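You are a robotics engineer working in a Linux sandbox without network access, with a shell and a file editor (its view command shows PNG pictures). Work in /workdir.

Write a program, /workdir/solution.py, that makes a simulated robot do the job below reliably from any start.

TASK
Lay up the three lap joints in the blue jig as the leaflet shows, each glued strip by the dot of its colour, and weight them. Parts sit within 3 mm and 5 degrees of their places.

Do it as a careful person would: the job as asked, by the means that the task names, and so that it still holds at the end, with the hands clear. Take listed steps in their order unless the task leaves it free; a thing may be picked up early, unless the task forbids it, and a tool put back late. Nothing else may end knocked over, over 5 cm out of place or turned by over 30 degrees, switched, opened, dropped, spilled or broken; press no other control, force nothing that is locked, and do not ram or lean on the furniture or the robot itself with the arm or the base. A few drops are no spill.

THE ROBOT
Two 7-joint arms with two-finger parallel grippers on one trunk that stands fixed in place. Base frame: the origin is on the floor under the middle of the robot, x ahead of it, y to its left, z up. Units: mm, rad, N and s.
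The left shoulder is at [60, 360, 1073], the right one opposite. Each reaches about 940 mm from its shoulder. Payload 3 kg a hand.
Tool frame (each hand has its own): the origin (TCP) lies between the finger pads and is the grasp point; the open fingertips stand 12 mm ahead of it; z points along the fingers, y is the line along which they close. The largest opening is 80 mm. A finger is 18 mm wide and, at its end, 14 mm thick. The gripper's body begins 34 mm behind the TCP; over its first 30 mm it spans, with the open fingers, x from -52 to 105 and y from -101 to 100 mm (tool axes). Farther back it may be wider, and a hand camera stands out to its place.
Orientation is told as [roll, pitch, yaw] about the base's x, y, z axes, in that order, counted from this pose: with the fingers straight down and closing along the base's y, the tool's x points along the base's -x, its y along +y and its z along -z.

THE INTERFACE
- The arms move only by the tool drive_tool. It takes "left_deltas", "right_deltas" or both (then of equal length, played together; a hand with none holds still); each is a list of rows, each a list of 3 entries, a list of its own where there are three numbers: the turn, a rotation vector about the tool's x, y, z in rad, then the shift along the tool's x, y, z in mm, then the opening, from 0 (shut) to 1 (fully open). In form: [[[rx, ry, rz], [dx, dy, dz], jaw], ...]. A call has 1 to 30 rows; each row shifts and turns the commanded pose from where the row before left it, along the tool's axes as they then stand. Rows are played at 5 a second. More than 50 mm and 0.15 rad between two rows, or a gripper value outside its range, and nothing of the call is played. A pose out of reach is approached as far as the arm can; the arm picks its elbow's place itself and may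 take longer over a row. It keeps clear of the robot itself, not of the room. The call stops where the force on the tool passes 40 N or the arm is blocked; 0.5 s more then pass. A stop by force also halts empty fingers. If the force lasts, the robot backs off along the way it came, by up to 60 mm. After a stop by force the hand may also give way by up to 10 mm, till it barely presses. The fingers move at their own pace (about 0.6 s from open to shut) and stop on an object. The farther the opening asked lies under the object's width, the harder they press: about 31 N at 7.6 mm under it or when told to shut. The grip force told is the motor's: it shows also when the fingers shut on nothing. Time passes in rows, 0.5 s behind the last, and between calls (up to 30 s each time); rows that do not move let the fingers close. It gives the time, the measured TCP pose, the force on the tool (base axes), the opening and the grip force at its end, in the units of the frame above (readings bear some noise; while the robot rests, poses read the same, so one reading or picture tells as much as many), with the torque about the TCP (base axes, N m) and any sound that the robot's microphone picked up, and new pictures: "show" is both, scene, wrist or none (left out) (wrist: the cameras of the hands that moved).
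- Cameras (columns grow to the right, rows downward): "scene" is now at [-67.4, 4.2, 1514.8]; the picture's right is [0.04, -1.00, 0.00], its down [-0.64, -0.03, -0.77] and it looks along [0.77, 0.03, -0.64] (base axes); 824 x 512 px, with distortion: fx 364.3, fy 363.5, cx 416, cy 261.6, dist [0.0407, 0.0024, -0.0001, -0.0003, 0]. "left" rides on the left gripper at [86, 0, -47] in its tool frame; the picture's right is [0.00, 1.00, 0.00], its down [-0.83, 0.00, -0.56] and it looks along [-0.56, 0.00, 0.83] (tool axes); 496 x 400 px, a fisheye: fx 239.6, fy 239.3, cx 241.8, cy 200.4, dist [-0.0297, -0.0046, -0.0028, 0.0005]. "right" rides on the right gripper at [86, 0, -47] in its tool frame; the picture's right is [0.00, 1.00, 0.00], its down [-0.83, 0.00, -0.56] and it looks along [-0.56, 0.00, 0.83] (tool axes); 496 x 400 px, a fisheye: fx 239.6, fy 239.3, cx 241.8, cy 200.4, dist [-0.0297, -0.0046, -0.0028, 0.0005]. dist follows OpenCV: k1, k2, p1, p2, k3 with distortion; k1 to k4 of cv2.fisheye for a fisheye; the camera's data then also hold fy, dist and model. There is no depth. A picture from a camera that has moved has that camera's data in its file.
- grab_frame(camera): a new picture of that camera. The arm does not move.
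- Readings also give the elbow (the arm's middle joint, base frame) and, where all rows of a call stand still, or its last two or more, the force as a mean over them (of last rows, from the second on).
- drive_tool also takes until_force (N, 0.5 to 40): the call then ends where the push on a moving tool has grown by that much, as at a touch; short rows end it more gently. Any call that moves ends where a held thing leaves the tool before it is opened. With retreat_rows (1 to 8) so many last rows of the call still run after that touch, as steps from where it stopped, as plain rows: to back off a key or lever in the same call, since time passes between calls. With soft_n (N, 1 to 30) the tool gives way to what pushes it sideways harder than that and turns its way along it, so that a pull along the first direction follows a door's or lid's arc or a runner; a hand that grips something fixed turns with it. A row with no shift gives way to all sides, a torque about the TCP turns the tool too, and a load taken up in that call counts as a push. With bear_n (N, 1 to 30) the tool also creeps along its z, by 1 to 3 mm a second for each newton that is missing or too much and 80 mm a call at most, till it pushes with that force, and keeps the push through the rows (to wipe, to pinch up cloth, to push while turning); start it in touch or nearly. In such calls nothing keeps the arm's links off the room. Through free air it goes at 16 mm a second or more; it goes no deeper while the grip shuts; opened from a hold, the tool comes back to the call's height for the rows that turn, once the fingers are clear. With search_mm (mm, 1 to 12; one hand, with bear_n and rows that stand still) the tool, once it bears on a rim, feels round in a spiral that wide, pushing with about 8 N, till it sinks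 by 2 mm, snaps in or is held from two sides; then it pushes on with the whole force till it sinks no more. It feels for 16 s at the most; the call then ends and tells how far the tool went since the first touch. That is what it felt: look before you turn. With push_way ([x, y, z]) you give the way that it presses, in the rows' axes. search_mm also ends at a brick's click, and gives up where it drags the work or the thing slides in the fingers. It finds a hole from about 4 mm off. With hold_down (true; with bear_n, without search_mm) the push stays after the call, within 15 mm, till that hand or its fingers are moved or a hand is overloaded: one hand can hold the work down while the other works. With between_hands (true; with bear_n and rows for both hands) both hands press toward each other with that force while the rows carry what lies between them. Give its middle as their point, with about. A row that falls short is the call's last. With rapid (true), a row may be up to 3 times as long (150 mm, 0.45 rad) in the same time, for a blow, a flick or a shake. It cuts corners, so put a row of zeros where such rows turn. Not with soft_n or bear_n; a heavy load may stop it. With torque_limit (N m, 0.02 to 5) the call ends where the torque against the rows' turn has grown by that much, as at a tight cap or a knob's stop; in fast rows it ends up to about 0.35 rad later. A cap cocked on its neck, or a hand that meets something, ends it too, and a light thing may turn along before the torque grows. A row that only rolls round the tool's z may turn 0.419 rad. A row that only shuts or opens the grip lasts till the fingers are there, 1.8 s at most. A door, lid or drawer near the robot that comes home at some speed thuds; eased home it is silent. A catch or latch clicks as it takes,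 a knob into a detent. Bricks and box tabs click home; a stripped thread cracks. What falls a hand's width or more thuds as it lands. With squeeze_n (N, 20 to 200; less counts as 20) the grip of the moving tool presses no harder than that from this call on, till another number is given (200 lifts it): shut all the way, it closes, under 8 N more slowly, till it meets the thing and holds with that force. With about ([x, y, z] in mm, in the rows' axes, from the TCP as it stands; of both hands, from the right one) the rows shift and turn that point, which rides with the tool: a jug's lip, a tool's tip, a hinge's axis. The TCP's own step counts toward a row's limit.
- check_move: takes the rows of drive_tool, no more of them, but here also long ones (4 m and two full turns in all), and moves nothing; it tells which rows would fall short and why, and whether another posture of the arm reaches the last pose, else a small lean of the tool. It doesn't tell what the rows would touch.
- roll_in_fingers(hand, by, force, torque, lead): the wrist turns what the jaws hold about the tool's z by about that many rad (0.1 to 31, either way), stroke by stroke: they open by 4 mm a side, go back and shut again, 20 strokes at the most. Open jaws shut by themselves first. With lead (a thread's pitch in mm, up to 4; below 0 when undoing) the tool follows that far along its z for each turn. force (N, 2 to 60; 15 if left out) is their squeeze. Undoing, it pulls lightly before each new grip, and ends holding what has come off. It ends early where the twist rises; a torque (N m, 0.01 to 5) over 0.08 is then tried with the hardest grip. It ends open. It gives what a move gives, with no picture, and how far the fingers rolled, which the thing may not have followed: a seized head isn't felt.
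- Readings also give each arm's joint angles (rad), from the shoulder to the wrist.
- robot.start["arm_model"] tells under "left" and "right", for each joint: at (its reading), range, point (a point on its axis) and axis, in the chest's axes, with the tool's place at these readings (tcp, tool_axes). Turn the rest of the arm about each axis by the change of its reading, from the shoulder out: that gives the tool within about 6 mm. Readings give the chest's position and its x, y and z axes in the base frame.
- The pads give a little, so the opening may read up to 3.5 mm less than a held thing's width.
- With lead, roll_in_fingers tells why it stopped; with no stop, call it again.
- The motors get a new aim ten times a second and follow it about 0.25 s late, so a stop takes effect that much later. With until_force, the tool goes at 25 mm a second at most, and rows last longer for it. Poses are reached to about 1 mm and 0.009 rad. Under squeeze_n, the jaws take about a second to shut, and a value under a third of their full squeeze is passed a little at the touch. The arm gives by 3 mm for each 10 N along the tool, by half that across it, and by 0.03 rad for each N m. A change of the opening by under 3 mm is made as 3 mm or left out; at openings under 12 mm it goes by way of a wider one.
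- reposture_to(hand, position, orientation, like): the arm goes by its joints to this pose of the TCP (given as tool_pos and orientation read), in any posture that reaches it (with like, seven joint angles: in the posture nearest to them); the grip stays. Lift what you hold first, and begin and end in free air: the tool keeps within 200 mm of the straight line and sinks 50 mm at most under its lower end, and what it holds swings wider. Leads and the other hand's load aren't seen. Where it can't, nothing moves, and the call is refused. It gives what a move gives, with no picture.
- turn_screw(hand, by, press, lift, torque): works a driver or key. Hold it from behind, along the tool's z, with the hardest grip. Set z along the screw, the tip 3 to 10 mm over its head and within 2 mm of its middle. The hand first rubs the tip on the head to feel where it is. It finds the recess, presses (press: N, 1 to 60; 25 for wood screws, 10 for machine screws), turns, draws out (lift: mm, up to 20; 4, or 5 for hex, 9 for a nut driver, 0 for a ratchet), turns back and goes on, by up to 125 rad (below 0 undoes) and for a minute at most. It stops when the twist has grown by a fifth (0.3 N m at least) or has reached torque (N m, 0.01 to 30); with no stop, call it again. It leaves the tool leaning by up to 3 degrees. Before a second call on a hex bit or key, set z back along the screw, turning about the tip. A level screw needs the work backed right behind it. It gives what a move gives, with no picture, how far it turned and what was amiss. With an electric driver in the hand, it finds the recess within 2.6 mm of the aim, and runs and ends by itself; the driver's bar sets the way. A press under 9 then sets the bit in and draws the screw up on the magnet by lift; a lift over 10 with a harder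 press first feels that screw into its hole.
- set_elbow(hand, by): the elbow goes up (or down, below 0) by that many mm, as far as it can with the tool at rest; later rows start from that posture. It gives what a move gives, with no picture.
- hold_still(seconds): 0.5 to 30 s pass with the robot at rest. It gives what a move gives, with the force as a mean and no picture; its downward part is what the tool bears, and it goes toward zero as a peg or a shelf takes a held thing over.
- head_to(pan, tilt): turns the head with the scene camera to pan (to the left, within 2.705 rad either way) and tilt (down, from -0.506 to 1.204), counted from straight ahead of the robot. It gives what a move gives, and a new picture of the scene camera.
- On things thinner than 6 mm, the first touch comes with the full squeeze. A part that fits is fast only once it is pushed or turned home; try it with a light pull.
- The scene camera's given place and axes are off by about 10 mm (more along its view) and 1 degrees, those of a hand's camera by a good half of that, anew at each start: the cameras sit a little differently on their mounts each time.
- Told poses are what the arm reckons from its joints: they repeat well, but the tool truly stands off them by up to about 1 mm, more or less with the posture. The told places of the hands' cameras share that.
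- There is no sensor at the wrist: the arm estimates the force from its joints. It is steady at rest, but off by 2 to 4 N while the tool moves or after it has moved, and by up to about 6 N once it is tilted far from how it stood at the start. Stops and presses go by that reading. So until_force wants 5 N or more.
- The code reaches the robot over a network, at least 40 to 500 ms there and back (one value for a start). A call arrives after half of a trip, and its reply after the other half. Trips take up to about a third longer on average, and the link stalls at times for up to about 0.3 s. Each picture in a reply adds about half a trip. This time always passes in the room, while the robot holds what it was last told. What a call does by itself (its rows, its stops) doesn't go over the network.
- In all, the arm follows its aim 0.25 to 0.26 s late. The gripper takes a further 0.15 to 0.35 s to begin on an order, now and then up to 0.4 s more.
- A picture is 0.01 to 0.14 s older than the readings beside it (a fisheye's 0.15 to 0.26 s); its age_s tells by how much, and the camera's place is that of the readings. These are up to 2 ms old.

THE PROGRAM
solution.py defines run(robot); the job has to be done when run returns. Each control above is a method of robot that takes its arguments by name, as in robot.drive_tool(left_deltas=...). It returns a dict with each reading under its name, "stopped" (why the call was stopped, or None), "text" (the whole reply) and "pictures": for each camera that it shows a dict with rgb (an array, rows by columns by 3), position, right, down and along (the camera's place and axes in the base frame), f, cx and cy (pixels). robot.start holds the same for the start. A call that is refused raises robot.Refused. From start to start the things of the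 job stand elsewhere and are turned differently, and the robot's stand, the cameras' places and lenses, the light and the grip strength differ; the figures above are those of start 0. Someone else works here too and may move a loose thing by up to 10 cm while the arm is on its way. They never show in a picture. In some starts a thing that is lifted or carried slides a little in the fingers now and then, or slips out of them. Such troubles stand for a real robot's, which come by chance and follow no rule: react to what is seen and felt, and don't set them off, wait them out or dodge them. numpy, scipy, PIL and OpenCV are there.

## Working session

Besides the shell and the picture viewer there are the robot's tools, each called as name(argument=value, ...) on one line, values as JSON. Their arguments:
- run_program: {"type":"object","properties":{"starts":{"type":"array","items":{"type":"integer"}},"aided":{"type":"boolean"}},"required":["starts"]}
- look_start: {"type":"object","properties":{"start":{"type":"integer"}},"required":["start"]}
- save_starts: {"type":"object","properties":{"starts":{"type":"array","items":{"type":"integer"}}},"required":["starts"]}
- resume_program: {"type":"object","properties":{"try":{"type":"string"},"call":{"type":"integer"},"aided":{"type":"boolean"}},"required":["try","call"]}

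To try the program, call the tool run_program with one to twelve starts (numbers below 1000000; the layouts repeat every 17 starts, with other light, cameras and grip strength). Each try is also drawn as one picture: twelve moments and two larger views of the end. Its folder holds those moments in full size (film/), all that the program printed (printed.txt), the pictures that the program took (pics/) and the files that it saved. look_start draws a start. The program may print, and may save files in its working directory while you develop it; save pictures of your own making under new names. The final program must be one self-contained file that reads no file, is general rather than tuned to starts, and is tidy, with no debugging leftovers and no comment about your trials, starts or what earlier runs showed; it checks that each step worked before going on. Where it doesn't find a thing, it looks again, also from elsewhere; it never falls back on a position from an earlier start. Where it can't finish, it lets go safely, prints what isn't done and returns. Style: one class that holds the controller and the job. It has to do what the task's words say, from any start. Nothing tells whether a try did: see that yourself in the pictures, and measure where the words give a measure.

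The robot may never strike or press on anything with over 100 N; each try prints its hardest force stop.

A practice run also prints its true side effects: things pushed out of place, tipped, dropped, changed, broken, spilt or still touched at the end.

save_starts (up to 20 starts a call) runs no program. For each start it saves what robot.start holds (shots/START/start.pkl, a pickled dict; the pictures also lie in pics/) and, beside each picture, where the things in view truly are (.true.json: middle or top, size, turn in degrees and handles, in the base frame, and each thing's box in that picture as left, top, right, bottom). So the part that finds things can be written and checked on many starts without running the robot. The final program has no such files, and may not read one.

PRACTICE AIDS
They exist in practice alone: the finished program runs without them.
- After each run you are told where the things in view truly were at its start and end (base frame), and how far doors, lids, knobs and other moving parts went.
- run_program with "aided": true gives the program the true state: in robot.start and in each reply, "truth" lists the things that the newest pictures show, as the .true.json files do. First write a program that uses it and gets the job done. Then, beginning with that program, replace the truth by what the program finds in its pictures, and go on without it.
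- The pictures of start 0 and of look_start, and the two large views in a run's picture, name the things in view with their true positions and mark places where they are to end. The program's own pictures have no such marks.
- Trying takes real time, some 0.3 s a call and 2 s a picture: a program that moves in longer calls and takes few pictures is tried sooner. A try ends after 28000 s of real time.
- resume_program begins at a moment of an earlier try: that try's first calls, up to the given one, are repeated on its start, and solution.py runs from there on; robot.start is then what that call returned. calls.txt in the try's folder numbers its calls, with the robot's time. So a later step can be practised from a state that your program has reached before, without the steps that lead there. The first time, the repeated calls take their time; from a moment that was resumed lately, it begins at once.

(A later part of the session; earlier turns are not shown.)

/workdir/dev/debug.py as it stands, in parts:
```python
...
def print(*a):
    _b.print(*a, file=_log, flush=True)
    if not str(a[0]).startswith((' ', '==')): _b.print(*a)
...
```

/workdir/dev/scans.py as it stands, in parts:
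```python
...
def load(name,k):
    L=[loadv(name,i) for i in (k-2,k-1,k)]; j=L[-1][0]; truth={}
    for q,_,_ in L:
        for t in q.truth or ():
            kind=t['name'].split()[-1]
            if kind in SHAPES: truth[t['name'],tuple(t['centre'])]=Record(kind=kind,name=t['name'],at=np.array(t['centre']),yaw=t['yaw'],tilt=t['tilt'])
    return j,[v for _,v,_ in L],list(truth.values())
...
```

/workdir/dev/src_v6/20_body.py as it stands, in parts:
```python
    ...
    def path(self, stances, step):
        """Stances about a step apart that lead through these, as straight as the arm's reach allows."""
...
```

View /workdir/dev/a.png

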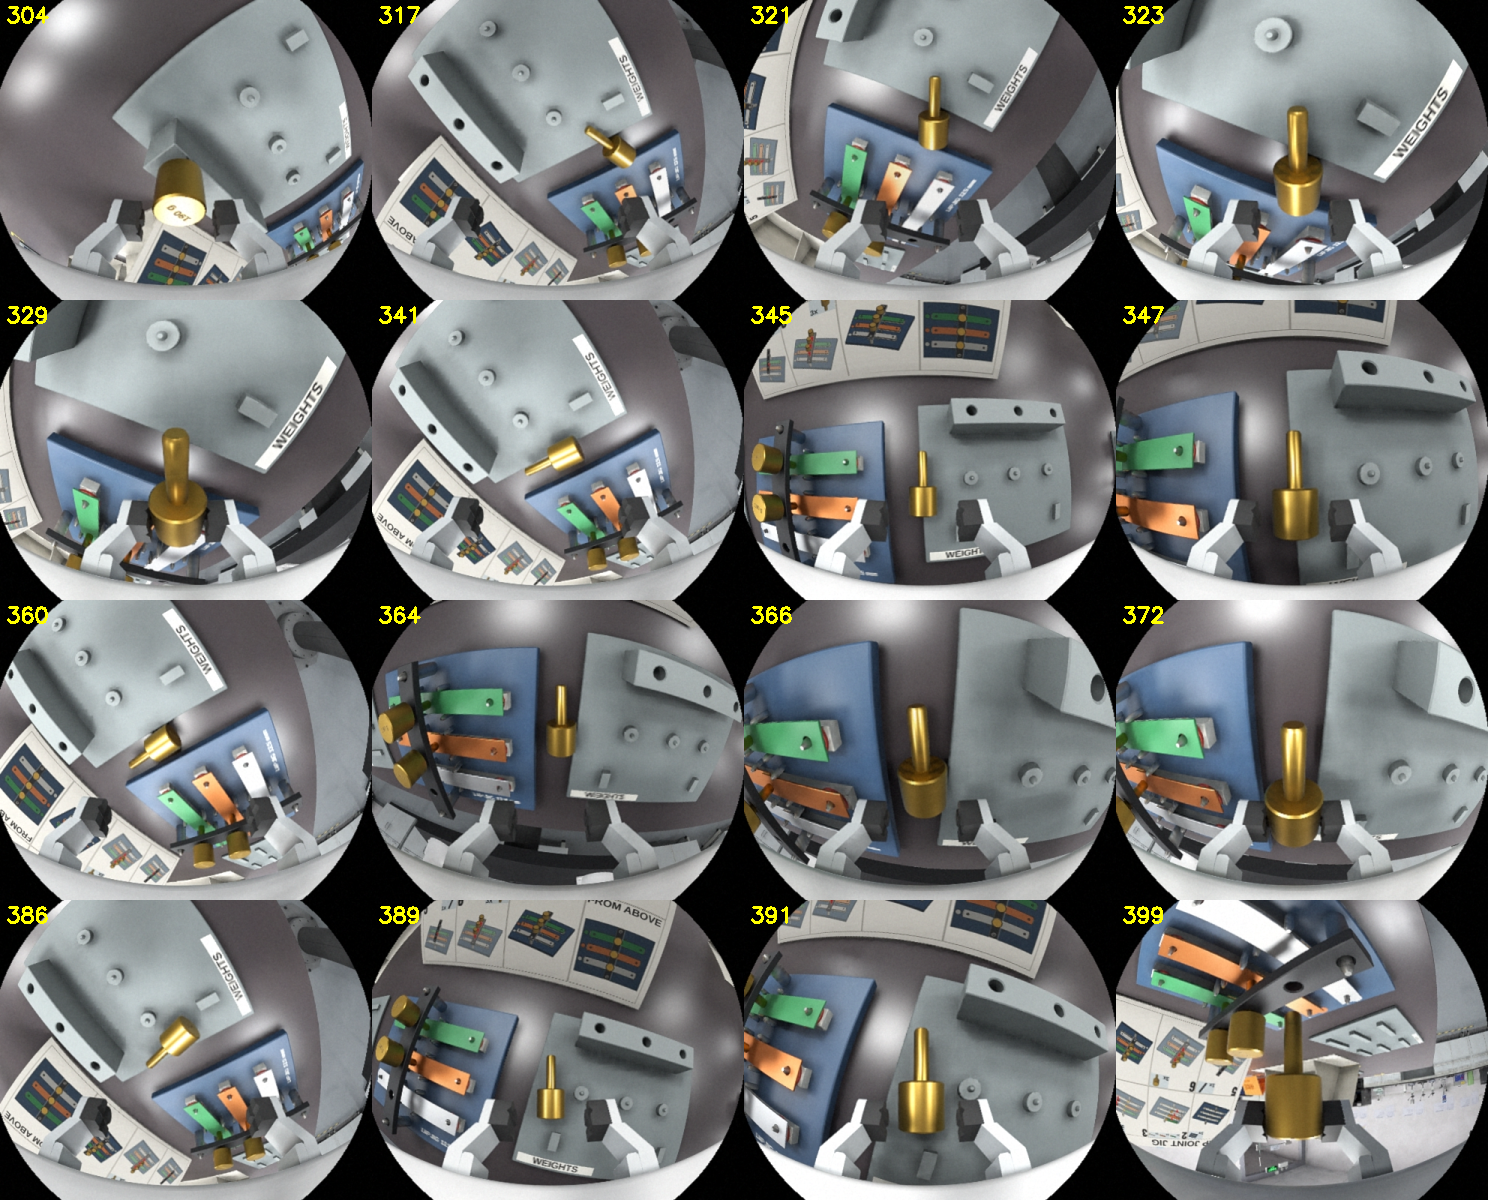

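View /workdir/dev/b.png

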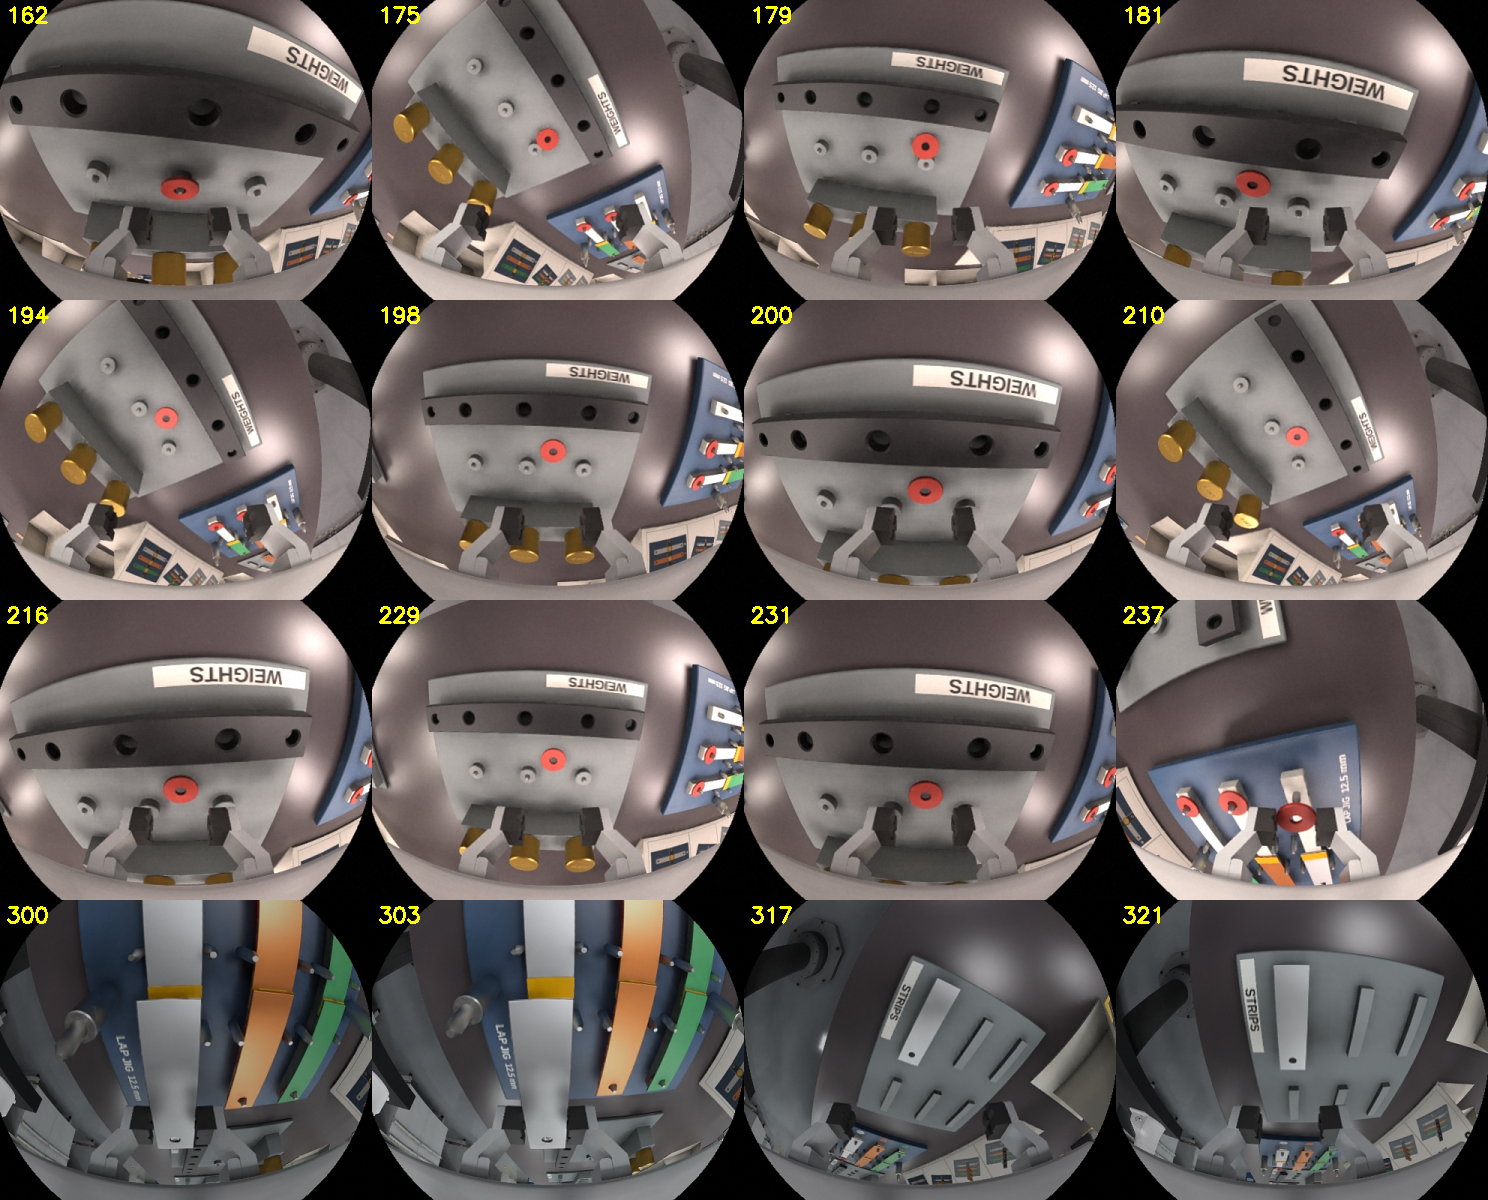

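run_program(starts=[147,148,149,150,151,152,153,154,155,156,157,158])

```text
start 147: the program ran to its end; ended at 574 s after 282 calls; force stops 0; side effects: none; picture: runs/030_start147/film.png
truly, at the start (base frame, mm): bonding jig middle [710.0, 50.0, 864.0], turned -90.0 degrees; glued aluminium strip middle [745.0, 301.0, 847.0], turned -98.0 degrees; spacer disc middle [693.0, -168.0, 847.0], turned -85.0 degrees; plain aluminium strip middle [762.0, 420.0, 847.0], turned -98.0 degrees; plunger weight middle [759.0, -163.0, 873.0], turned -85.0 degrees; glued copper strip middle [647.0, 436.0, 847.0], turned -98.0 degrees; spacer disc middle [697.0, -223.0, 847.0], turned -85.0 degrees; plain copper strip middle [687.0, 309.0, 847.0], turned -98.0 degrees; plunger weight middle [763.0, -218.0, 873.0], turned -85.0 degrees; glued laminate strip middle [704.0, 428.0, 847.0], turned -98.0 degrees; spacer disc middle [702.0, -278.0, 847.0], turned -85.0 degrees; plain laminate strip middle [630.0, 317.0, 847.0], turned -98.0 degrees; plunger weight middle [768.0, -272.0, 873.0], turned -85.0 degrees; guide bar middle [638.0, -228.0, 851.0], turned -85.0 degrees; parts board middle [690.0, 370.0, 838.0], turned -98.0 degrees; parts board middle [693.0, -223.0, 853.0], turned -85.0 degrees
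truly, at the end (base frame, mm): bonding jig middle [710.0, 50.0, 864.0], turned -90.0 degrees; glued aluminium strip middle [660.0, 94.0, 855.0], turned -90.0 degrees; plain aluminium strip middle [660.0, 7.0, 858.0], turned -90.0 degrees; plunger weight middle [709.0, 49.0, 892.0], turned -103.0 degrees; glued copper strip middle [711.0, 94.0, 855.0], turned -90.0 degrees; plain copper strip middle [710.0, 6.0, 858.0], turned -90.0 degrees; plunger weight middle [659.0, 50.0, 892.0], turned -97.0 degrees; glued laminate strip middle [760.0, 94.0, 855.0], turned -90.0 degrees; plain laminate strip middle [760.0, 7.0, 858.0], turned -90.0 degrees; plunger weight middle [759.0, 50.0, 892.0], turned -79.0 degrees; guide bar middle [709.0, 50.0, 885.0], turned 180.0 degrees; small dumbbell middle [675.0, -549.0, 875.0], turned -90.0 degrees; small dumbbell middle [675.0, -603.0, 875.0], turned -90.0 degrees; small dumbbell middle [675.0, -657.0, 875.0], turned -90.0 degrees; parts board middle [690.0, 370.0, 838.0], turned -98.0 degrees; ageing tube middle [754.0, -549.0, 888.0], turned -90.0 degrees
truly, parts that move: second island drawer slides from 0 (shut) to 360 (open) mm: 0 at the start, 0 to 0 on the way, 0 at the end
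The three lap joints are laid up and weighted.

start 148: the program ran to its end; ended at 679 s after 321 calls; force stops 0; side effects: none; picture: runs/030_start148/film.png
truly, at the start (base frame, mm): bonding jig middle [760.0, 0.0, 864.0], turned -90.0 degrees; glued aluminium strip middle [841.0, 219.0, 847.0], turned -88.0 degrees; spacer disc middle [750.0, -253.0, 847.0], turned -92.0 degrees; plain aluminium strip middle [837.0, 338.0, 847.0], turned -88.0 degrees; plunger weight middle [816.0, -255.0, 873.0], turned -92.0 degrees; glued copper strip middle [721.0, 335.0, 847.0], turned -88.0 degrees; spacer disc middle [748.0, -308.0, 847.0], turned -92.0 degrees; plain copper strip middle [783.0, 217.0, 847.0], turned -88.0 degrees; plunger weight middle [814.0, -310.0, 873.0], turned -92.0 degrees; glued laminate strip middle [779.0, 337.0, 847.0], turned -88.0 degrees; spacer disc middle [747.0, -363.0, 847.0], turned -92.0 degrees; plain laminate strip middle [725.0, 215.0, 847.0], turned -88.0 degrees; plunger weight middle [813.0, -365.0, 873.0], turned -92.0 degrees; guide bar middle [688.0, -306.0, 851.0], turned -92.0 degrees; parts board middle [775.0, 277.0, 838.0], turned -88.0 degrees; parts board middle [744.0, -308.0, 853.0], turned -92.0 degrees
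truly, at the end (base frame, mm): bonding jig middle [760.0, 0.0, 864.0], turned -90.0 degrees; glued aluminium strip middle [710.0, 44.0, 855.0], turned -90.0 degrees; plain aluminium strip middle [710.0, -43.0, 858.0], turned -90.0 degrees; plunger weight middle [761.0, 1.0, 892.0], turned -98.0 degrees; glued copper strip middle [760.0, 44.0, 855.0], turned -90.0 degrees; plain copper strip middle [760.0, -43.0, 858.0], turned -90.0 degrees; plunger weight middle [711.0, 0.0, 892.0], turned -107.0 degrees; glued laminate strip middle [810.0, 44.0, 855.0], turned -90.0 degrees; plain laminate strip middle [810.0, -44.0, 858.0], turned -90.0 degrees; plunger weight middle [810.0, 0.0, 892.0], turned -110.0 degrees; guide bar middle [760.0, 0.0, 885.0], turned -180.0 degrees; small dumbbell middle [725.0, -599.0, 875.0], turned -90.0 degrees; small dumbbell middle [725.0, -653.0, 875.0], turned -90.0 degrees
truly, parts that move: second island drawer slides from 0 (shut) to 360 (open) mm: 0 at the start, 0 to 0 on the way, 0 at the end
The three lap joints are laid up and weighted.

start 149: the program ran to its end; ended at 575 s after 308 calls; force stops 0; side effects: none; picture: runs/030_start149/film.png
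truly, at the start (base frame, mm): bonding jig middle [760.0, 0.0, 864.0], turned -90.0 degrees; glued aluminium strip middle [829.0, 232.0, 847.0], turned -88.0 degrees; spacer disc middle [800.0, -236.0, 847.0], turned -95.0 degrees; plain aluminium strip middle [825.0, 352.0, 847.0], turned -88.0 degrees; plunger weight middle [866.0, -242.0, 873.0], turned -95.0 degrees; glued copper strip middle [709.0, 349.0, 847.0], turned -88.0 degrees; spacer disc middle [795.0, -290.0, 847.0], turned -95.0 degrees; plain copper strip middle [771.0, 230.0, 847.0], turned -88.0 degrees; plunger weight middle [860.0, -296.0, 873.0], turned -95.0 degrees; glued laminate strip middle [767.0, 350.0, 847.0], turned -88.0 degrees; spacer disc middle [790.0, -345.0, 847.0], turned -95.0 degrees; plain laminate strip middle [713.0, 229.0, 847.0], turned -88.0 degrees; plunger weight middle [855.0, -351.0, 873.0], turned -95.0 degrees; guide bar middle [735.0, -285.0, 851.0], turned -95.0 degrees; parts board middle [763.0, 290.0, 838.0], turned -88.0 degrees; parts board middle [791.0, -290.0, 853.0], turned -95.0 degrees
truly, at the end (base frame, mm): bonding jig middle [760.0, 0.0, 864.0], turned -90.0 degrees; glued aluminium strip middle [710.0, 44.0, 855.0], turned -90.0 degrees; plain aluminium strip middle [710.0, -43.0, 858.0], turned -90.0 degrees; plunger weight middle [711.0, 1.0, 892.0], turned -65.0 degrees; glued copper strip middle [760.0, 44.0, 855.0], turned -90.0 degrees; plain copper strip middle [759.0, -43.0, 858.0], turned -90.0 degrees; plunger weight middle [761.0, 1.0, 892.0], turned -95.0 degrees; glued laminate strip middle [810.0, 44.0, 855.0], turned -90.0 degrees; spacer disc middle [811.0, -81.0, 855.0], turned -52.0 degrees; plain laminate strip middle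 [810.0, -43.0, 858.0], turned -90.0 degrees; plunger weight middle [811.0, 0.0, 892.0], turned -113.0 degrees; guide bar middle [760.0, 1.0, 885.0], turned -180.0 degrees; small dumbbell middle [725.0, -599.0, 875.0], turned -90.0 degrees; small dumbbell middle [725.0, -653.0, 875.0], turned -90.0 degrees; small dumbbell middle [725.0, -707.0, 875.0], turned -90.0 degrees
truly, parts that move: second island drawer slides from 0 (shut) to 360 (open) mm: 0 at the start, 0 to 0 on the way, 0 at the end
The three lap joints are laid up and weighted.

start 150: the program ran to its end; ended at 541 s after 289 calls; force stops 0; side effects: none; picture: runs/030_start150/film.png
truly, at the start (base frame, mm): bonding jig middle [710.0, -50.0, 864.0], turned -90.0 degrees; glued aluminium strip middle [741.0, 151.0, 847.0], turned -92.0 degrees; spacer disc middle [721.0, -267.0, 847.0], turned -87.0 degrees; plain aluminium strip middle [746.0, 271.0, 847.0], turned -92.0 degrees; plunger weight middle [787.0, -263.0, 873.0], turned -87.0 degrees; glued copper strip middle [630.0, 276.0, 847.0], turned -92.0 degrees; spacer disc middle [724.0, -322.0, 847.0], turned -87.0 degrees; plain copper strip middle [683.0, 154.0, 847.0], turned -92.0 degrees; plunger weight middle [790.0, -318.0, 873.0], turned -87.0 degrees; glued laminate strip middle [688.0, 273.0, 847.0], turned -92.0 degrees; spacer disc middle [728.0, -377.0, 847.0], turned -87.0 degrees; plain laminate strip middle [625.0, 156.0, 847.0], turned -92.0 degrees; plunger weight middle [793.0, -373.0, 873.0], turned -87.0 degrees; guide bar middle [664.0, -325.0, 851.0], turned -87.0 degrees; parts board middle [680.0, 214.0, 838.0], turned -92.0 degrees; parts board middle [720.0, -322.0, 853.0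], turned -87.0 degrees
truly, at the end (base frame, mm): bonding jig middle [710.0, -50.0, 864.0], turned -90.0 degrees; glued aluminium strip middle [660.0, -6.0, 855.0], turned -90.0 degrees; plain aluminium strip middle [660.0, -93.0, 858.0], turned -90.0 degrees; plunger weight middle [659.0, -51.0, 892.0], turned -99.0 degrees; glued copper strip middle [710.0, -6.0, 855.0], turned -90.0 degrees; plain copper strip middle [710.0, -94.0, 858.0], turned -90.0 degrees; plunger weight middle [709.0, -51.0, 892.0], turned -93.0 degrees; glued laminate strip middle [760.0, -6.0, 855.0], turned -90.0 degrees; plain laminate strip middle [761.0, -94.0, 858.0], turned -90.0 degrees; plunger weight middle [760.0, -51.0, 892.0], turned -62.0 degrees; guide bar middle [710.0, -50.0, 885.0], turned -180.0 degrees; small dumbbell middle [675.0, -649.0, 875.0], turned -90.0 degrees; small dumbbell middle [675.0, -703.0, 875.0], turned -90.0 degrees; ageing tube middle [754.0, -649.0, 888.0], turned -90.0 degrees; small dumbbell middle [675.0, -757.0, 875.0], turned -90.0 degrees
truly, parts that move: second island drawer slides from 0 (shut) to 360 (open) mm: 0 at the start, 0 to 0 on the way, 0 at the end
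The three lap joints are laid up and weighted.

start 151: the program ran to its end; ended at 525 s after 291 calls; force stops 0; side effects: none; picture: runs/030_start151/film.png
truly, at the start (base frame, mm): bonding jig middle [710.0, -100.0, 864.0], turned -90.0 degrees; glued aluminium strip middle [746.0, 105.0, 847.0], turned -94.0 degrees; spacer disc middle [708.0, -344.0, 847.0], turned -72.0 degrees; plain aluminium strip middle [753.0, 225.0, 847.0], turned -94.0 degrees; plunger weight middle [771.0, -324.0, 873.0], turned -72.0 degrees; glued copper strip middle [638.0, 232.0, 847.0], turned -94.0 degrees; spacer disc middle [724.0, -397.0, 847.0], turned -72.0 degrees; plain copper strip middle [688.0, 109.0, 847.0], turned -94.0 degrees; plunger weight middle [787.0, -377.0, 873.0], turned -72.0 degrees; glued laminate strip middle [695.0, 228.0, 847.0], turned -94.0 degrees; spacer disc middle [741.0, -449.0, 847.0], turned -72.0 degrees; plain laminate strip middle [630.0, 112.0, 847.0], turned -94.0 degrees; plunger weight middle [804.0, -429.0, 873.0], turned -72.0 degrees; guide bar middle [667.0, -415.0, 851.0], turned -72.0 degrees; parts board middle [686.0, 169.0, 838.0], turned -94.0 degrees; parts board middle [720.0, -398.0, 853.0], turned -72.0 degrees
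truly, at the end (base frame, mm): bonding jig middle [710.0, -100.0, 864.0], turned -90.0 degrees; glued aluminium strip middle [660.0, -56.0, 855.0], turned -90.0 degrees; plain aluminium strip middle [660.0, -144.0, 858.0], turned -90.0 degrees; plunger weight middle [709.0, -100.0, 892.0], turned -91.0 degrees; glued copper strip middle [710.0, -56.0, 855.0], turned -90.0 degrees; plain copper strip middle [710.0, -144.0, 858.0], turned -90.0 degrees; plunger weight middle [659.0, -101.0, 892.0], turned -73.0 degrees; glued laminate strip middle [760.0, -56.0, 855.0], turned -90.0 degrees; spacer disc middle [760.0, -182.0, 855.0], turned -42.0 degrees; plain laminate strip middle [760.0, -144.0, 858.0], turned -90.0 degrees; plunger weight middle [759.0, -99.0, 892.0], turned -67.0 degrees; guide bar middle [709.0, -100.0, 885.0], turned 0.0 degrees; small dumbbell middle [675.0, -699.0, 875.0], turned -90.0 degrees; parts board middle [720.0, -398.0, 853.0], turned -72.0 degrees; small dumbbell middle [675.0, -753.0, 875.0], turned -90.0 degrees
truly, parts that move: second island drawer slides from 0 (shut) to 360 (open) mm: 0 at the start, 0 to 0 on the way, 0 at the end
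The three lap joints are laid up and weighted.

start 152: the program ran to its end; ended at 580 s after 287 calls; force stops 0; side effects: none; picture: runs/030_start152/film.png
truly, at the start (base frame, mm): bonding jig middle [760.0, 0.0, 864.0], turned -90.0 degrees; glued aluminium strip middle [796.0, 226.0, 847.0], turned -87.0 degrees; spacer disc middle [765.0, -215.0, 847.0], turned -87.0 degrees; plain aluminium strip middle [788.0, 346.0, 847.0], turned -87.0 degrees; plunger weight middle [831.0, -211.0, 873.0], turned -87.0 degrees; glued copper strip middle [673.0, 339.0, 847.0], turned -87.0 degrees; spacer disc middle [768.0, -270.0, 847.0], turned -87.0 degrees; plain copper strip middle [738.0, 223.0, 847.0], turned -87.0 degrees; plunger weight middle [834.0, -266.0, 873.0], turned -87.0 degrees; glued laminate strip middle [731.0, 342.0, 847.0], turned -87.0 degrees; spacer disc middle [772.0, -324.0, 847.0], turned -87.0 degrees; plain laminate strip middle [680.0, 219.0, 847.0], turned -87.0 degrees; plunger weight middle [837.0, -320.0, 873.0], turned -87.0 degrees; guide bar middle [708.0, -273.0, 851.0], turned -87.0 degrees; parts board middle [728.0, 282.0, 838.0], turned -87.0 degrees; parts board middle [764.0, -270.0, 853.0], turned -87.0 degrees
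truly, at the end (base frame, mm): bonding jig middle [760.0, 0.0, 864.0], turned -90.0 degrees; glued aluminium strip middle [710.0, 44.0, 855.0], turned -90.0 degrees; plain aluminium strip middle [710.0, -43.0, 858.0], turned -90.0 degrees; plunger weight middle [709.0, 0.0, 892.0], turned -92.0 degrees; glued copper strip middle [760.0, 44.0, 855.0], turned -90.0 degrees; plain copper strip middle [760.0, -43.0, 858.0], turned -90.0 degrees; plunger weight middle [759.0, -1.0, 892.0], turned -93.0 degrees; glued laminate strip middle [810.0, 44.0, 855.0], turned -90.0 degrees; plain laminate strip middle [810.0, -44.0, 858.0], turned -90.0 degrees; plunger weight middle [808.0, 0.0, 892.0], turned -104.0 degrees; guide bar middle [759.0, 0.0, 885.0], turned -180.0 degrees; small dumbbell middle [725.0, -599.0, 875.0], turned -90.0 degrees; small dumbbell middle [725.0, -653.0, 875.0], turned -90.0 degrees
truly, parts that move: second island drawer slides from 0 (shut) to 360 (open) mm: 0 at the start, 0 to 0 on the way, 0 at the end
The three lap joints are laid up and weighted.

start 153: the program ran to its end; ended at 552 s after 284 calls; force stops 0; side effects: none; picture: runs/030_start153/film.png
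truly, at the start (base frame, mm): bonding jig middle [710.0, 50.0, 864.0], turned -90.0 degrees; glued aluminium strip middle [789.0, 281.0, 847.0], turned -88.0 degrees; spacer disc middle [723.0, -200.0, 847.0], turned -98.0 degrees; plain aluminium strip middle [786.0, 401.0, 847.0], turned -88.0 degrees; plunger weight middle [789.0, -209.0, 873.0], turned -98.0 degrees; glued copper strip middle [670.0, 397.0, 847.0], turned -88.0 degrees; spacer disc middle [716.0, -254.0, 847.0], turned -98.0 degrees; plain copper strip middle [731.0, 279.0, 847.0], turned -88.0 degrees; plunger weight middle [781.0, -263.0, 873.0], turned -98.0 degrees; glued laminate strip middle [728.0, 399.0, 847.0], turned -88.0 degrees; spacer disc middle [708.0, -309.0, 847.0], turned -98.0 degrees; plain laminate strip middle [673.0, 277.0, 847.0], turned -88.0 degrees; plunger weight middle [773.0, -318.0, 873.0], turned -98.0 degrees; guide bar middle [656.0, -246.0, 851.0], turned -98.0 degrees; parts board middle [723.0, 339.0, 838.0], turned -88.0 degrees; parts board middle [712.0, -254.0, 853.0], turned -98.0 degrees
truly, at the end (base frame, mm): bonding jig middle [710.0, 50.0, 864.0], turned -90.0 degrees; glued aluminium strip middle [660.0, 94.0, 855.0], turned -90.0 degrees; plain aluminium strip middle [660.0, 7.0, 858.0], turned -90.0 degrees; plunger weight middle [709.0, 49.0, 892.0], turned -110.0 degrees; glued copper strip middle [710.0, 94.0, 855.0], turned -90.0 degrees; plain copper strip middle [710.0, 7.0, 858.0], turned -90.0 degrees; plunger weight middle [659.0, 49.0, 892.0], turned -110.0 degrees; glued laminate strip middle [760.0, 94.0, 855.0], turned -90.0 degrees; spacer disc middle [759.0, -31.0, 855.0], turned -50.0 degrees; plain laminate strip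 middle [760.0, 7.0, 858.0], turned -90.0 degrees; plunger weight middle [759.0, 50.0, 892.0], turned -98.0 degrees; guide bar middle [710.0, 50.0, 885.0], turned -180.0 degrees; small dumbbell middle [675.0, -549.0, 875.0], turned -90.0 degrees; small dumbbell middle [675.0, -603.0, 875.0], turned -90.0 degrees; small dumbbell middle [675.0, -657.0, 875.0], turned -90.0 degrees; ageing tube middle [754.0, -549.0, 888.0], turned -90.0 degrees
truly, parts that move: second island drawer slides from 0 (shut) to 360 (open) mm: 0 at the start, 0 to 0 on the way, 0 at the end
The three lap joints are laid up and weighted.

start 154: the program ran to its end; ended at 518 s after 284 calls; force stops 0; side effects: none; picture: runs/030_start154/film.png
truly, at the start (base frame, mm): bonding jig middle [710.0, 0.0, 864.0], turned -90.0 degrees; glued aluminium strip middle [771.0, 260.0, 847.0], turned -82.0 degrees; spacer disc middle [737.0, -214.0, 847.0], turned -91.0 degrees; plain aluminium strip middle [754.0, 379.0, 847.0], turned -82.0 degrees; plunger weight middle [803.0, -215.0, 873.0], turned -91.0 degrees; glued copper strip middle [640.0, 363.0, 847.0], turned -82.0 degrees; spacer disc middle [736.0, -269.0, 847.0], turned -91.0 degrees; plain copper strip middle [714.0, 252.0, 847.0], turned -82.0 degrees; plunger weight middle [802.0, -270.0, 873.0], turned -91.0 degrees; glued laminate strip middle [697.0, 371.0, 847.0], turned -82.0 degrees; spacer disc middle [735.0, -324.0, 847.0], turned -91.0 degrees; plain laminate strip middle [656.0, 244.0, 847.0], turned -82.0 degrees; plunger weight middle [801.0, -325.0, 873.0], turned -91.0 degrees; guide bar middle [676.0, -268.0, 851.0], turned -91.0 degrees; parts board middle [732.0, -269.0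, 853.0], turned -91.0 degrees; parts board middle [699.0, 311.0, 838.0], turned -82.0 degrees
truly, at the end (base frame, mm): bonding jig middle [710.0, 0.0, 864.0], turned -90.0 degrees; glued aluminium strip middle [660.0, 44.0, 855.0], turned -90.0 degrees; plain aluminium strip middle [660.0, -43.0, 858.0], turned -90.0 degrees; plunger weight middle [709.0, -1.0, 892.0], turned -103.0 degrees; glued copper strip middle [710.0, 44.0, 855.0], turned -90.0 degrees; plain copper strip middle [710.0, -43.0, 858.0], turned -90.0 degrees; plunger weight middle [760.0, -1.0, 892.0], turned -67.0 degrees; glued laminate strip middle [760.0, 44.0, 855.0], turned -90.0 degrees; spacer disc middle [760.0, -82.0, 855.0], turned -43.0 degrees; plain laminate strip middle [761.0, -43.0, 858.0], turned -90.0 degrees; plunger weight middle [659.0, 0.0, 892.0], turned -97.0 degrees; guide bar middle [710.0, -1.0, 885.0], turned 180.0 degrees; small dumbbell middle [675.0, -599.0, 875.0], turned -90.0 degrees; small dumbbell middle [675.0, -653.0, 875.0], turned -90.0 degrees; small dumbbell middle [675.0, -707.0, 875.0], turned -90.0 degrees; ageing tube middle [754.0, -599.0, 888.0], turned -90.0 degrees
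truly, parts that move: second island drawer slides from 0 (shut) to 360 (open) mm: 0 at the start, 0 to 0 on the way, 0 at the end
The three lap joints are laid up and weighted.

start 155: the program ran to its end; ended at 616 s after 298 calls; force stops 0; side effects: none; picture: runs/030_start155/film.png
truly, at the start (base frame, mm): bonding jig middle [704.0, -164.0, 864.0], turned -172.0 degrees; glued aluminium strip middle [763.0, 86.0, 847.0], turned -92.0 degrees; spacer disc middle [699.0, -373.0, 847.0], turned -83.0 degrees; plain aluminium strip middle [766.0, 206.0, 847.0], turned -92.0 degrees; plunger weight middle [765.0, -364.0, 873.0], turned -83.0 degrees; glued copper strip middle [651.0, 209.0, 847.0], turned -92.0 degrees; spacer disc middle [706.0, -427.0, 847.0], turned -83.0 degrees; plain copper strip middle [705.0, 88.0, 847.0], turned -92.0 degrees; plunger weight middle [772.0, -419.0, 873.0], turned -83.0 degrees; glued laminate strip middle [709.0, 207.0, 847.0], turned -92.0 degrees; spacer disc middle [713.0, -482.0, 847.0], turned -83.0 degrees; plain laminate strip middle [647.0, 89.0, 847.0], turned -92.0 degrees; plunger weight middle [779.0, -474.0, 873.0], turned -83.0 degrees; guide bar middle [647.0, -435.0, 851.0], turned -83.0 degrees; parts board middle [701.0, 148.0, 838.0], turned -92.0 degrees
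truly, at the end (base frame, mm): bonding jig middle [704.0, -164.0, 864.0], turned -173.0 degrees; glued aluminium strip middle [741.0, -109.0, 855.0], turned -172.0 degrees; plain aluminium strip middle [654.0, -121.0, 858.0], turned -172.0 degrees; plunger weight middle [711.0, -214.0, 892.0], turned -75.0 degrees; glued copper strip middle [747.0, -158.0, 855.0], turned -172.0 degrees; plain copper strip middle [660.0, -169.0, 858.0], turned -173.0 degrees; plunger weight middle [704.0, -165.0, 892.0], turned -69.0 degrees; glued laminate strip middle [754.0, -208.0, 855.0], turned -172.0 degrees; spacer disc middle [630.0, -225.0, 855.0], turned -117.0 degrees; plain laminate strip middle [667.0, -219.0, 858.0], turned -173.0 degrees; plunger weight middle [698.0, -115.0, 892.0], turned -50.0 degrees; guide bar middle [704.0, -165.0, 885.0], turned 97.0 degrees; parts board middle [702.0, -428.0, 853.0], turned -83.0 degrees; small dumbbell middle [675.0, -749.0, 875.0], turned -90.0 degrees
truly, parts that move: second island drawer slides from 0 (shut) to 360 (open) mm: 0 at the start, 0 to 0 on the way, 0 at the end
The three lap joints are laid up and weighted.

start 156: the program ran to its end; ended at 566 s after 289 calls; force stops 0; side effects: none; picture: runs/030_start156/film.png
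truly, at the start (base frame, mm): bonding jig middle [710.0, -150.0, 864.0], turned -90.0 degrees; glued aluminium strip middle [764.0, 78.0, 847.0], turned -94.0 degrees; spacer disc middle [739.0, -409.0, 847.0], turned -102.0 degrees; plain aluminium strip middle [772.0, 198.0, 847.0], turned -94.0 degrees; plunger weight middle [804.0, -423.0, 873.0], turned -102.0 degrees; glued copper strip middle [656.0, 205.0, 847.0], turned -94.0 degrees; spacer disc middle [727.0, -463.0, 847.0], turned -102.0 degrees; plain copper strip middle [706.0, 82.0, 847.0], turned -94.0 degrees; plunger weight middle [792.0, -477.0, 873.0], turned -102.0 degrees; glued laminate strip middle [714.0, 202.0, 847.0], turned -94.0 degrees; spacer disc middle [716.0, -517.0, 847.0], turned -102.0 degrees; plain laminate strip middle [648.0, 86.0, 847.0], turned -94.0 degrees; plunger weight middle [780.0, -531.0, 873.0], turned -102.0 degrees; guide bar middle [669.0, -450.0, 851.0], turned -102.0 degrees; small dumbbell middle [675.0, -749.0, 875.0], turned -90.0 degrees; small dumbbell middle [675.0, -803.0, 875.0], turned -90.0 degrees
truly, at the end (base frame, mm): bonding jig middle [710.0, -150.0, 864.0], turned -90.0 degrees; glued aluminium strip middle [660.0, -106.0, 855.0], turned -90.0 degrees; plain aluminium strip middle [660.0, -193.0, 858.0], turned -90.0 degrees; plunger weight middle [659.0, -151.0, 892.0], turned -103.0 degrees; glued copper strip middle [710.0, -106.0, 855.0], turned -90.0 degrees; plain copper strip middle [710.0, -193.0, 858.0], turned -90.0 degrees; plunger weight middle [709.0, -151.0, 892.0], turned -96.0 degrees; glued laminate strip middle [760.0, -106.0, 855.0], turned -90.0 degrees; plain laminate strip middle [760.0, -194.0, 858.0], turned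 -90.0 degrees; plunger weight middle [759.0, -151.0, 892.0], turned -72.0 degrees; guide bar middle [710.0, -150.0, 885.0], turned -180.0 degrees; parts board middle [724.0, -463.0, 853.0], turned -102.0 degrees; small dumbbell middle [675.0, -749.0, 875.0], turned -90.0 degrees
truly, parts that move: second island drawer slides from 0 (shut) to 360 (open) mm: 0 at the start, 0 to 0 on the way, 0 at the end
The three lap joints are laid up and weighted.

start 157: the program ran to its end; ended at 819 s after 391 calls; force stops 0; side effects: none; picture: runs/030_start157/film.png
truly, at the start (base frame, mm): bonding jig middle [760.0, -100.0, 864.0], turned -90.0 degrees; glued aluminium strip middle [786.0, 119.0, 847.0], turned -88.0 degrees; spacer disc middle [765.0, -310.0, 847.0], turned -90.0 degrees; plain aluminium strip middle [782.0, 239.0, 847.0], turned -88.0 degrees; plunger weight middle [831.0, -310.0, 873.0], turned -90.0 degrees; glued copper strip middle [667.0, 235.0, 847.0], turned -88.0 degrees; spacer disc middle [764.0, -365.0, 847.0], turned -90.0 degrees; plain copper strip middle [728.0, 117.0, 847.0], turned -88.0 degrees; plunger weight middle [830.0, -365.0, 873.0], turned -90.0 degrees; glued laminate strip middle [724.0, 237.0, 847.0], turned -88.0 degrees; spacer disc middle [764.0, -420.0, 847.0], turned -90.0 degrees; plain laminate strip middle [670.0, 115.0, 847.0], turned -88.0 degrees; plunger weight middle [830.0, -420.0, 873.0], turned -90.0 degrees; guide bar middle [704.0, -365.0, 851.0], turned -90.0 degrees; parts board middle [720.0, 177.0, 838.0], turned -88.0 degrees; parts board middle [760.0, -365.0, 853.0], turned -90.0 degrees
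truly, at the end (base frame, mm): bonding jig middle [760.0, -100.0, 864.0], turned -90.0 degrees; glued aluminium strip middle [710.0, -56.0, 855.0], turned -90.0 degrees; plain aluminium strip middle [710.0, -144.0, 858.0], turned -90.0 degrees; plunger weight middle [759.0, -101.0, 892.0], turned -97.0 degrees; glued copper strip middle [760.0, -56.0, 855.0], turned -90.0 degrees; plain copper strip middle [761.0, -144.0, 858.0], turned -90.0 degrees; plunger weight middle [810.0, -101.0, 892.0], turned -101.0 degrees; glued laminate strip middle [810.0, -57.0, 855.0], turned -90.0 degrees; plain laminate strip middle [810.0, -144.0, 858.0], turned -90.0 degrees; plunger weight middle [709.0, -101.0, 892.0], turned -91.0 degrees; guide bar middle [760.0, -101.0, 885.0], turned -180.0 degrees; small dumbbell middle [725.0, -699.0, 875.0], turned -90.0 degrees
truly, parts that move: second island drawer slides from 0 (shut) to 360 (open) mm: 0 at the start, 0 to 0 on the way, 0 at the end
The three lap joints are laid up and weighted.

start 158: the program ran to its end; ended at 524 s after 304 calls; force stops 0; side effects: none; picture: runs/030_start158/film.png
truly, at the start (base frame, mm): bonding jig middle [760.0, 50.0, 864.0], turned -90.0 degrees; glued aluminium strip middle [803.0, 268.0, 847.0], turned -87.0 degrees; spacer disc middle [763.0, -143.0, 847.0], turned -91.0 degrees; plain aluminium strip middle [796.0, 388.0, 847.0], turned -87.0 degrees; plunger weight middle [829.0, -145.0, 873.0], turned -91.0 degrees; glued copper strip middle [680.0, 381.0, 847.0], turned -87.0 degrees; spacer disc middle [762.0, -198.0, 847.0], turned -91.0 degrees; plain copper strip middle [745.0, 265.0, 847.0], turned -87.0 degrees; plunger weight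 middle [828.0, -200.0, 873.0], turned -91.0 degrees; glued laminate strip middle [738.0, 385.0, 847.0], turned -87.0 degrees; spacer disc middle [761.0, -253.0, 847.0], turned -91.0 degrees; plain laminate strip middle [687.0, 261.0, 847.0], turned -87.0 degrees; plunger weight middle [826.0, -255.0, 873.0], turned -91.0 degrees; guide bar middle [702.0, -197.0, 851.0], turned -91.0 degrees; parts board middle [758.0, -198.0, 853.0], turned -91.0 degrees; parts board middle [736.0, 324.0, 838.0], turned -87.0 degrees
truly, at the end (base frame, mm): bonding jig middle [760.0, 50.0, 864.0], turned -90.0 degrees; glued aluminium strip middle [710.0, 94.0, 855.0], turned -90.0 degrees; plain aluminium strip middle [710.0, 7.0, 858.0], turned -90.0 degrees; plunger weight middle [810.0, 51.0, 892.0], turned -116.0 degrees; glued copper strip middle [760.0, 94.0, 855.0], turned -90.0 degrees; plain copper strip middle [760.0, 6.0, 858.0], turned -90.0 degrees; plunger weight middle [709.0, 50.0, 892.0], turned -97.0 degrees; glued laminate strip middle [810.0, 93.0, 855.0], turned -91.0 degrees; spacer disc middle [810.0, -32.0, 855.0], turned -55.0 degrees; plain laminate strip middle [810.0, 6.0, 858.0], turned -90.0 degrees; plunger weight middle [760.0, 50.0, 892.0], turned -91.0 degrees; guide bar middle [760.0, 50.0, 885.0], turned -180.0 degrees; small dumbbell middle [725.0, -549.0, 875.0], turned -90.0 degrees; small dumbbell middle [725.0, -603.0, 875.0], turned -90.0 degrees; small dumbbell middle [725.0, -657.0, 875.0], turned -90.0 degrees
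truly, parts that move: second island drawer slides from 0 (shut) to 360 (open) mm: 0 at the start, 0 to 0 on the way, 0 at the end
The three lap joints are laid up and weighted.
```

```bash
cd /workdir; cmp solution.py dev/final_v2.py && echo same; grep -n -i "trial\|debug\|todo\|practice\|earlier\|start [0-9]\|sleep" solution.py; grep -n "^class \|^def \|^import\|^from" solution.py; python -m pyflakes solution.py
```

```text
same
10:import itertools
11:from contextlib import suppress
12:from types import SimpleNamespace as Record
14:import cv2
15:import numpy as np
16:from scipy.ndimage import gaussian_filter1d, maximum_filter
17:from scipy.spatial.transform import Rotation
68:def pose(x=0.0, y=0.0, z=0.0, roll=0.0, pitch=0.0, yaw=0.0):
76:def numbers(frame):
82:def apply(frame, points):
86:def inverse(frame):
90:def raised(frame, by):
94:def unit(vectors):
98:def wrap(angle):
102:def line(start, end, count):
109:def arc(x, y, z, radius, count, middle=0.0, half=np.pi):
116:def oblong(y, z, a, b, along, across):
122:def trunk(x, y, radius, top, foot, eye, count):
131:def corners(low, high):
135:def solid(frame, a, b, is_round=False, height=0.0):
141:def gap(one, other):
146:def tilt(frame):
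150:def levelled(frame):
154:class LapJointJob:
1512:def run(robot):
python3.13: No module named pyflakes
```

```bash
cd /workdir; cat > dev/rescans.py <<'E'
import sys,json,glob,os
for run in sorted(glob.glob('/workdir/runs/029_*')+glob.glob('/workdir/runs/030_*')):
    L=[]
    for f in sorted(glob.glob(f'{run}/pics/*_[lr]*.json')):
        k=int(os.path.basename(f).split('_')[0]); L.append((k,json.load(open(f))['position']))
    first=next(i for i,(k,p) in enumerate(L) if p[2]<935)
    high=[(L[i-1][0],L[i][0],L[i+2][0] if i+2<len(L) else None) for i in range(first,len(L)) if L[i][1][2]>1049]
    print(os.path.basename(run),'pics',len(L),'before first grip',first,'rescans',high)
E
python dev/rescans.py
```

```text
029_start135 pics 113 before first grip 19 rescans [(183, 186, 191)]
029_start136 pics 103 before first grip 15 rescans []
029_start137 pics 125 before first grip 15 rescans [(304, 312, 317), (329, 337, 341), (347, 355, 360), (372, 381, 386)]
029_start138 pics 105 before first grip 22 rescans []
029_start139 pics 105 before first grip 15 rescans []
029_start140 pics 115 before first grip 23 rescans []
029_start141 pics 117 before first grip 15 rescans [(128, 138, 142), (148, 157, 162)]
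029_start142 pics 111 before first grip 19 rescans []
029_start143 pics 110 before first grip 15 rescans [(251, 259, 263)]
029_start144 pics 105 before first grip 15 rescans []
029_start145 pics 132 before first grip 15 rescans [(162, 171, 175), (181, 190, 194), (200, 205, 210), (216, 221, 225), (303, 313, 317)]
029_start146 pics 102 before first grip 15 rescans []
030_start147 pics 102 before first grip 15 rescans []
030_start148 pics 114 before first grip 15 rescans [(204, 213, 217), (333, 341, 345)]
030_start149 pics 112 before first grip 15 rescans [(91, 97, 101)]
030_start150 pics 105 before first grip 15 rescans []
030_start151 pics 106 before first grip 15 rescans []
030_start152 pics 104 before first grip 15 rescans []
030_start153 pics 103 before first grip 15 rescans []
030_start154 pics 103 before first grip 15 rescans []
030_start155 pics 107 before first grip 15 rescans [(55, 57, 63)]
030_start156 pics 105 before first grip 15 rescans []
030_start157 pics 138 before first grip 22 rescans [(118, 128, 132), (311, 321, 325), (355, 365, 369)]
030_start158 pics 113 before first grip 15 rescans []
```

```bash
cd /workdir; cat > dev/pm2.py <<'E'
import sys,glob,cv2,numpy as np
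out=sys.argv[1]; ims=[]
for a in sys.argv[2:]:
    s,k=a.split(':')
    f=glob.glob(f'/workdir/runs/0[23][09]_start{s}/pics/{int(k):03d}_*.png')[0]
    im=cv2.resize(cv2.imread(f),(372,300),interpolation=cv2.INTER_AREA); cv2.putText(im,a,(6,22),0,.7,(0,255,255),2); ims.append(im)
while len(ims)%4: ims.append(np.zeros_like(ims[0]))
cv2.imwrite(out,np.vstack([np.hstack(ims[i:i+4]) for i in range(0,len(ims),4)]))
E
python dev/pm2.py dev/a.png 135:183 135:191 141:128 141:142 141:148 141:162 143:251 143:263 148:204 148:217 148:333 148:345; python dev/pm2.py dev/b.png 149:91 149:101 155:55 155:63 157:118 157:132 157:311 157:325 157:355 157:369
```

```text
(no output)
```

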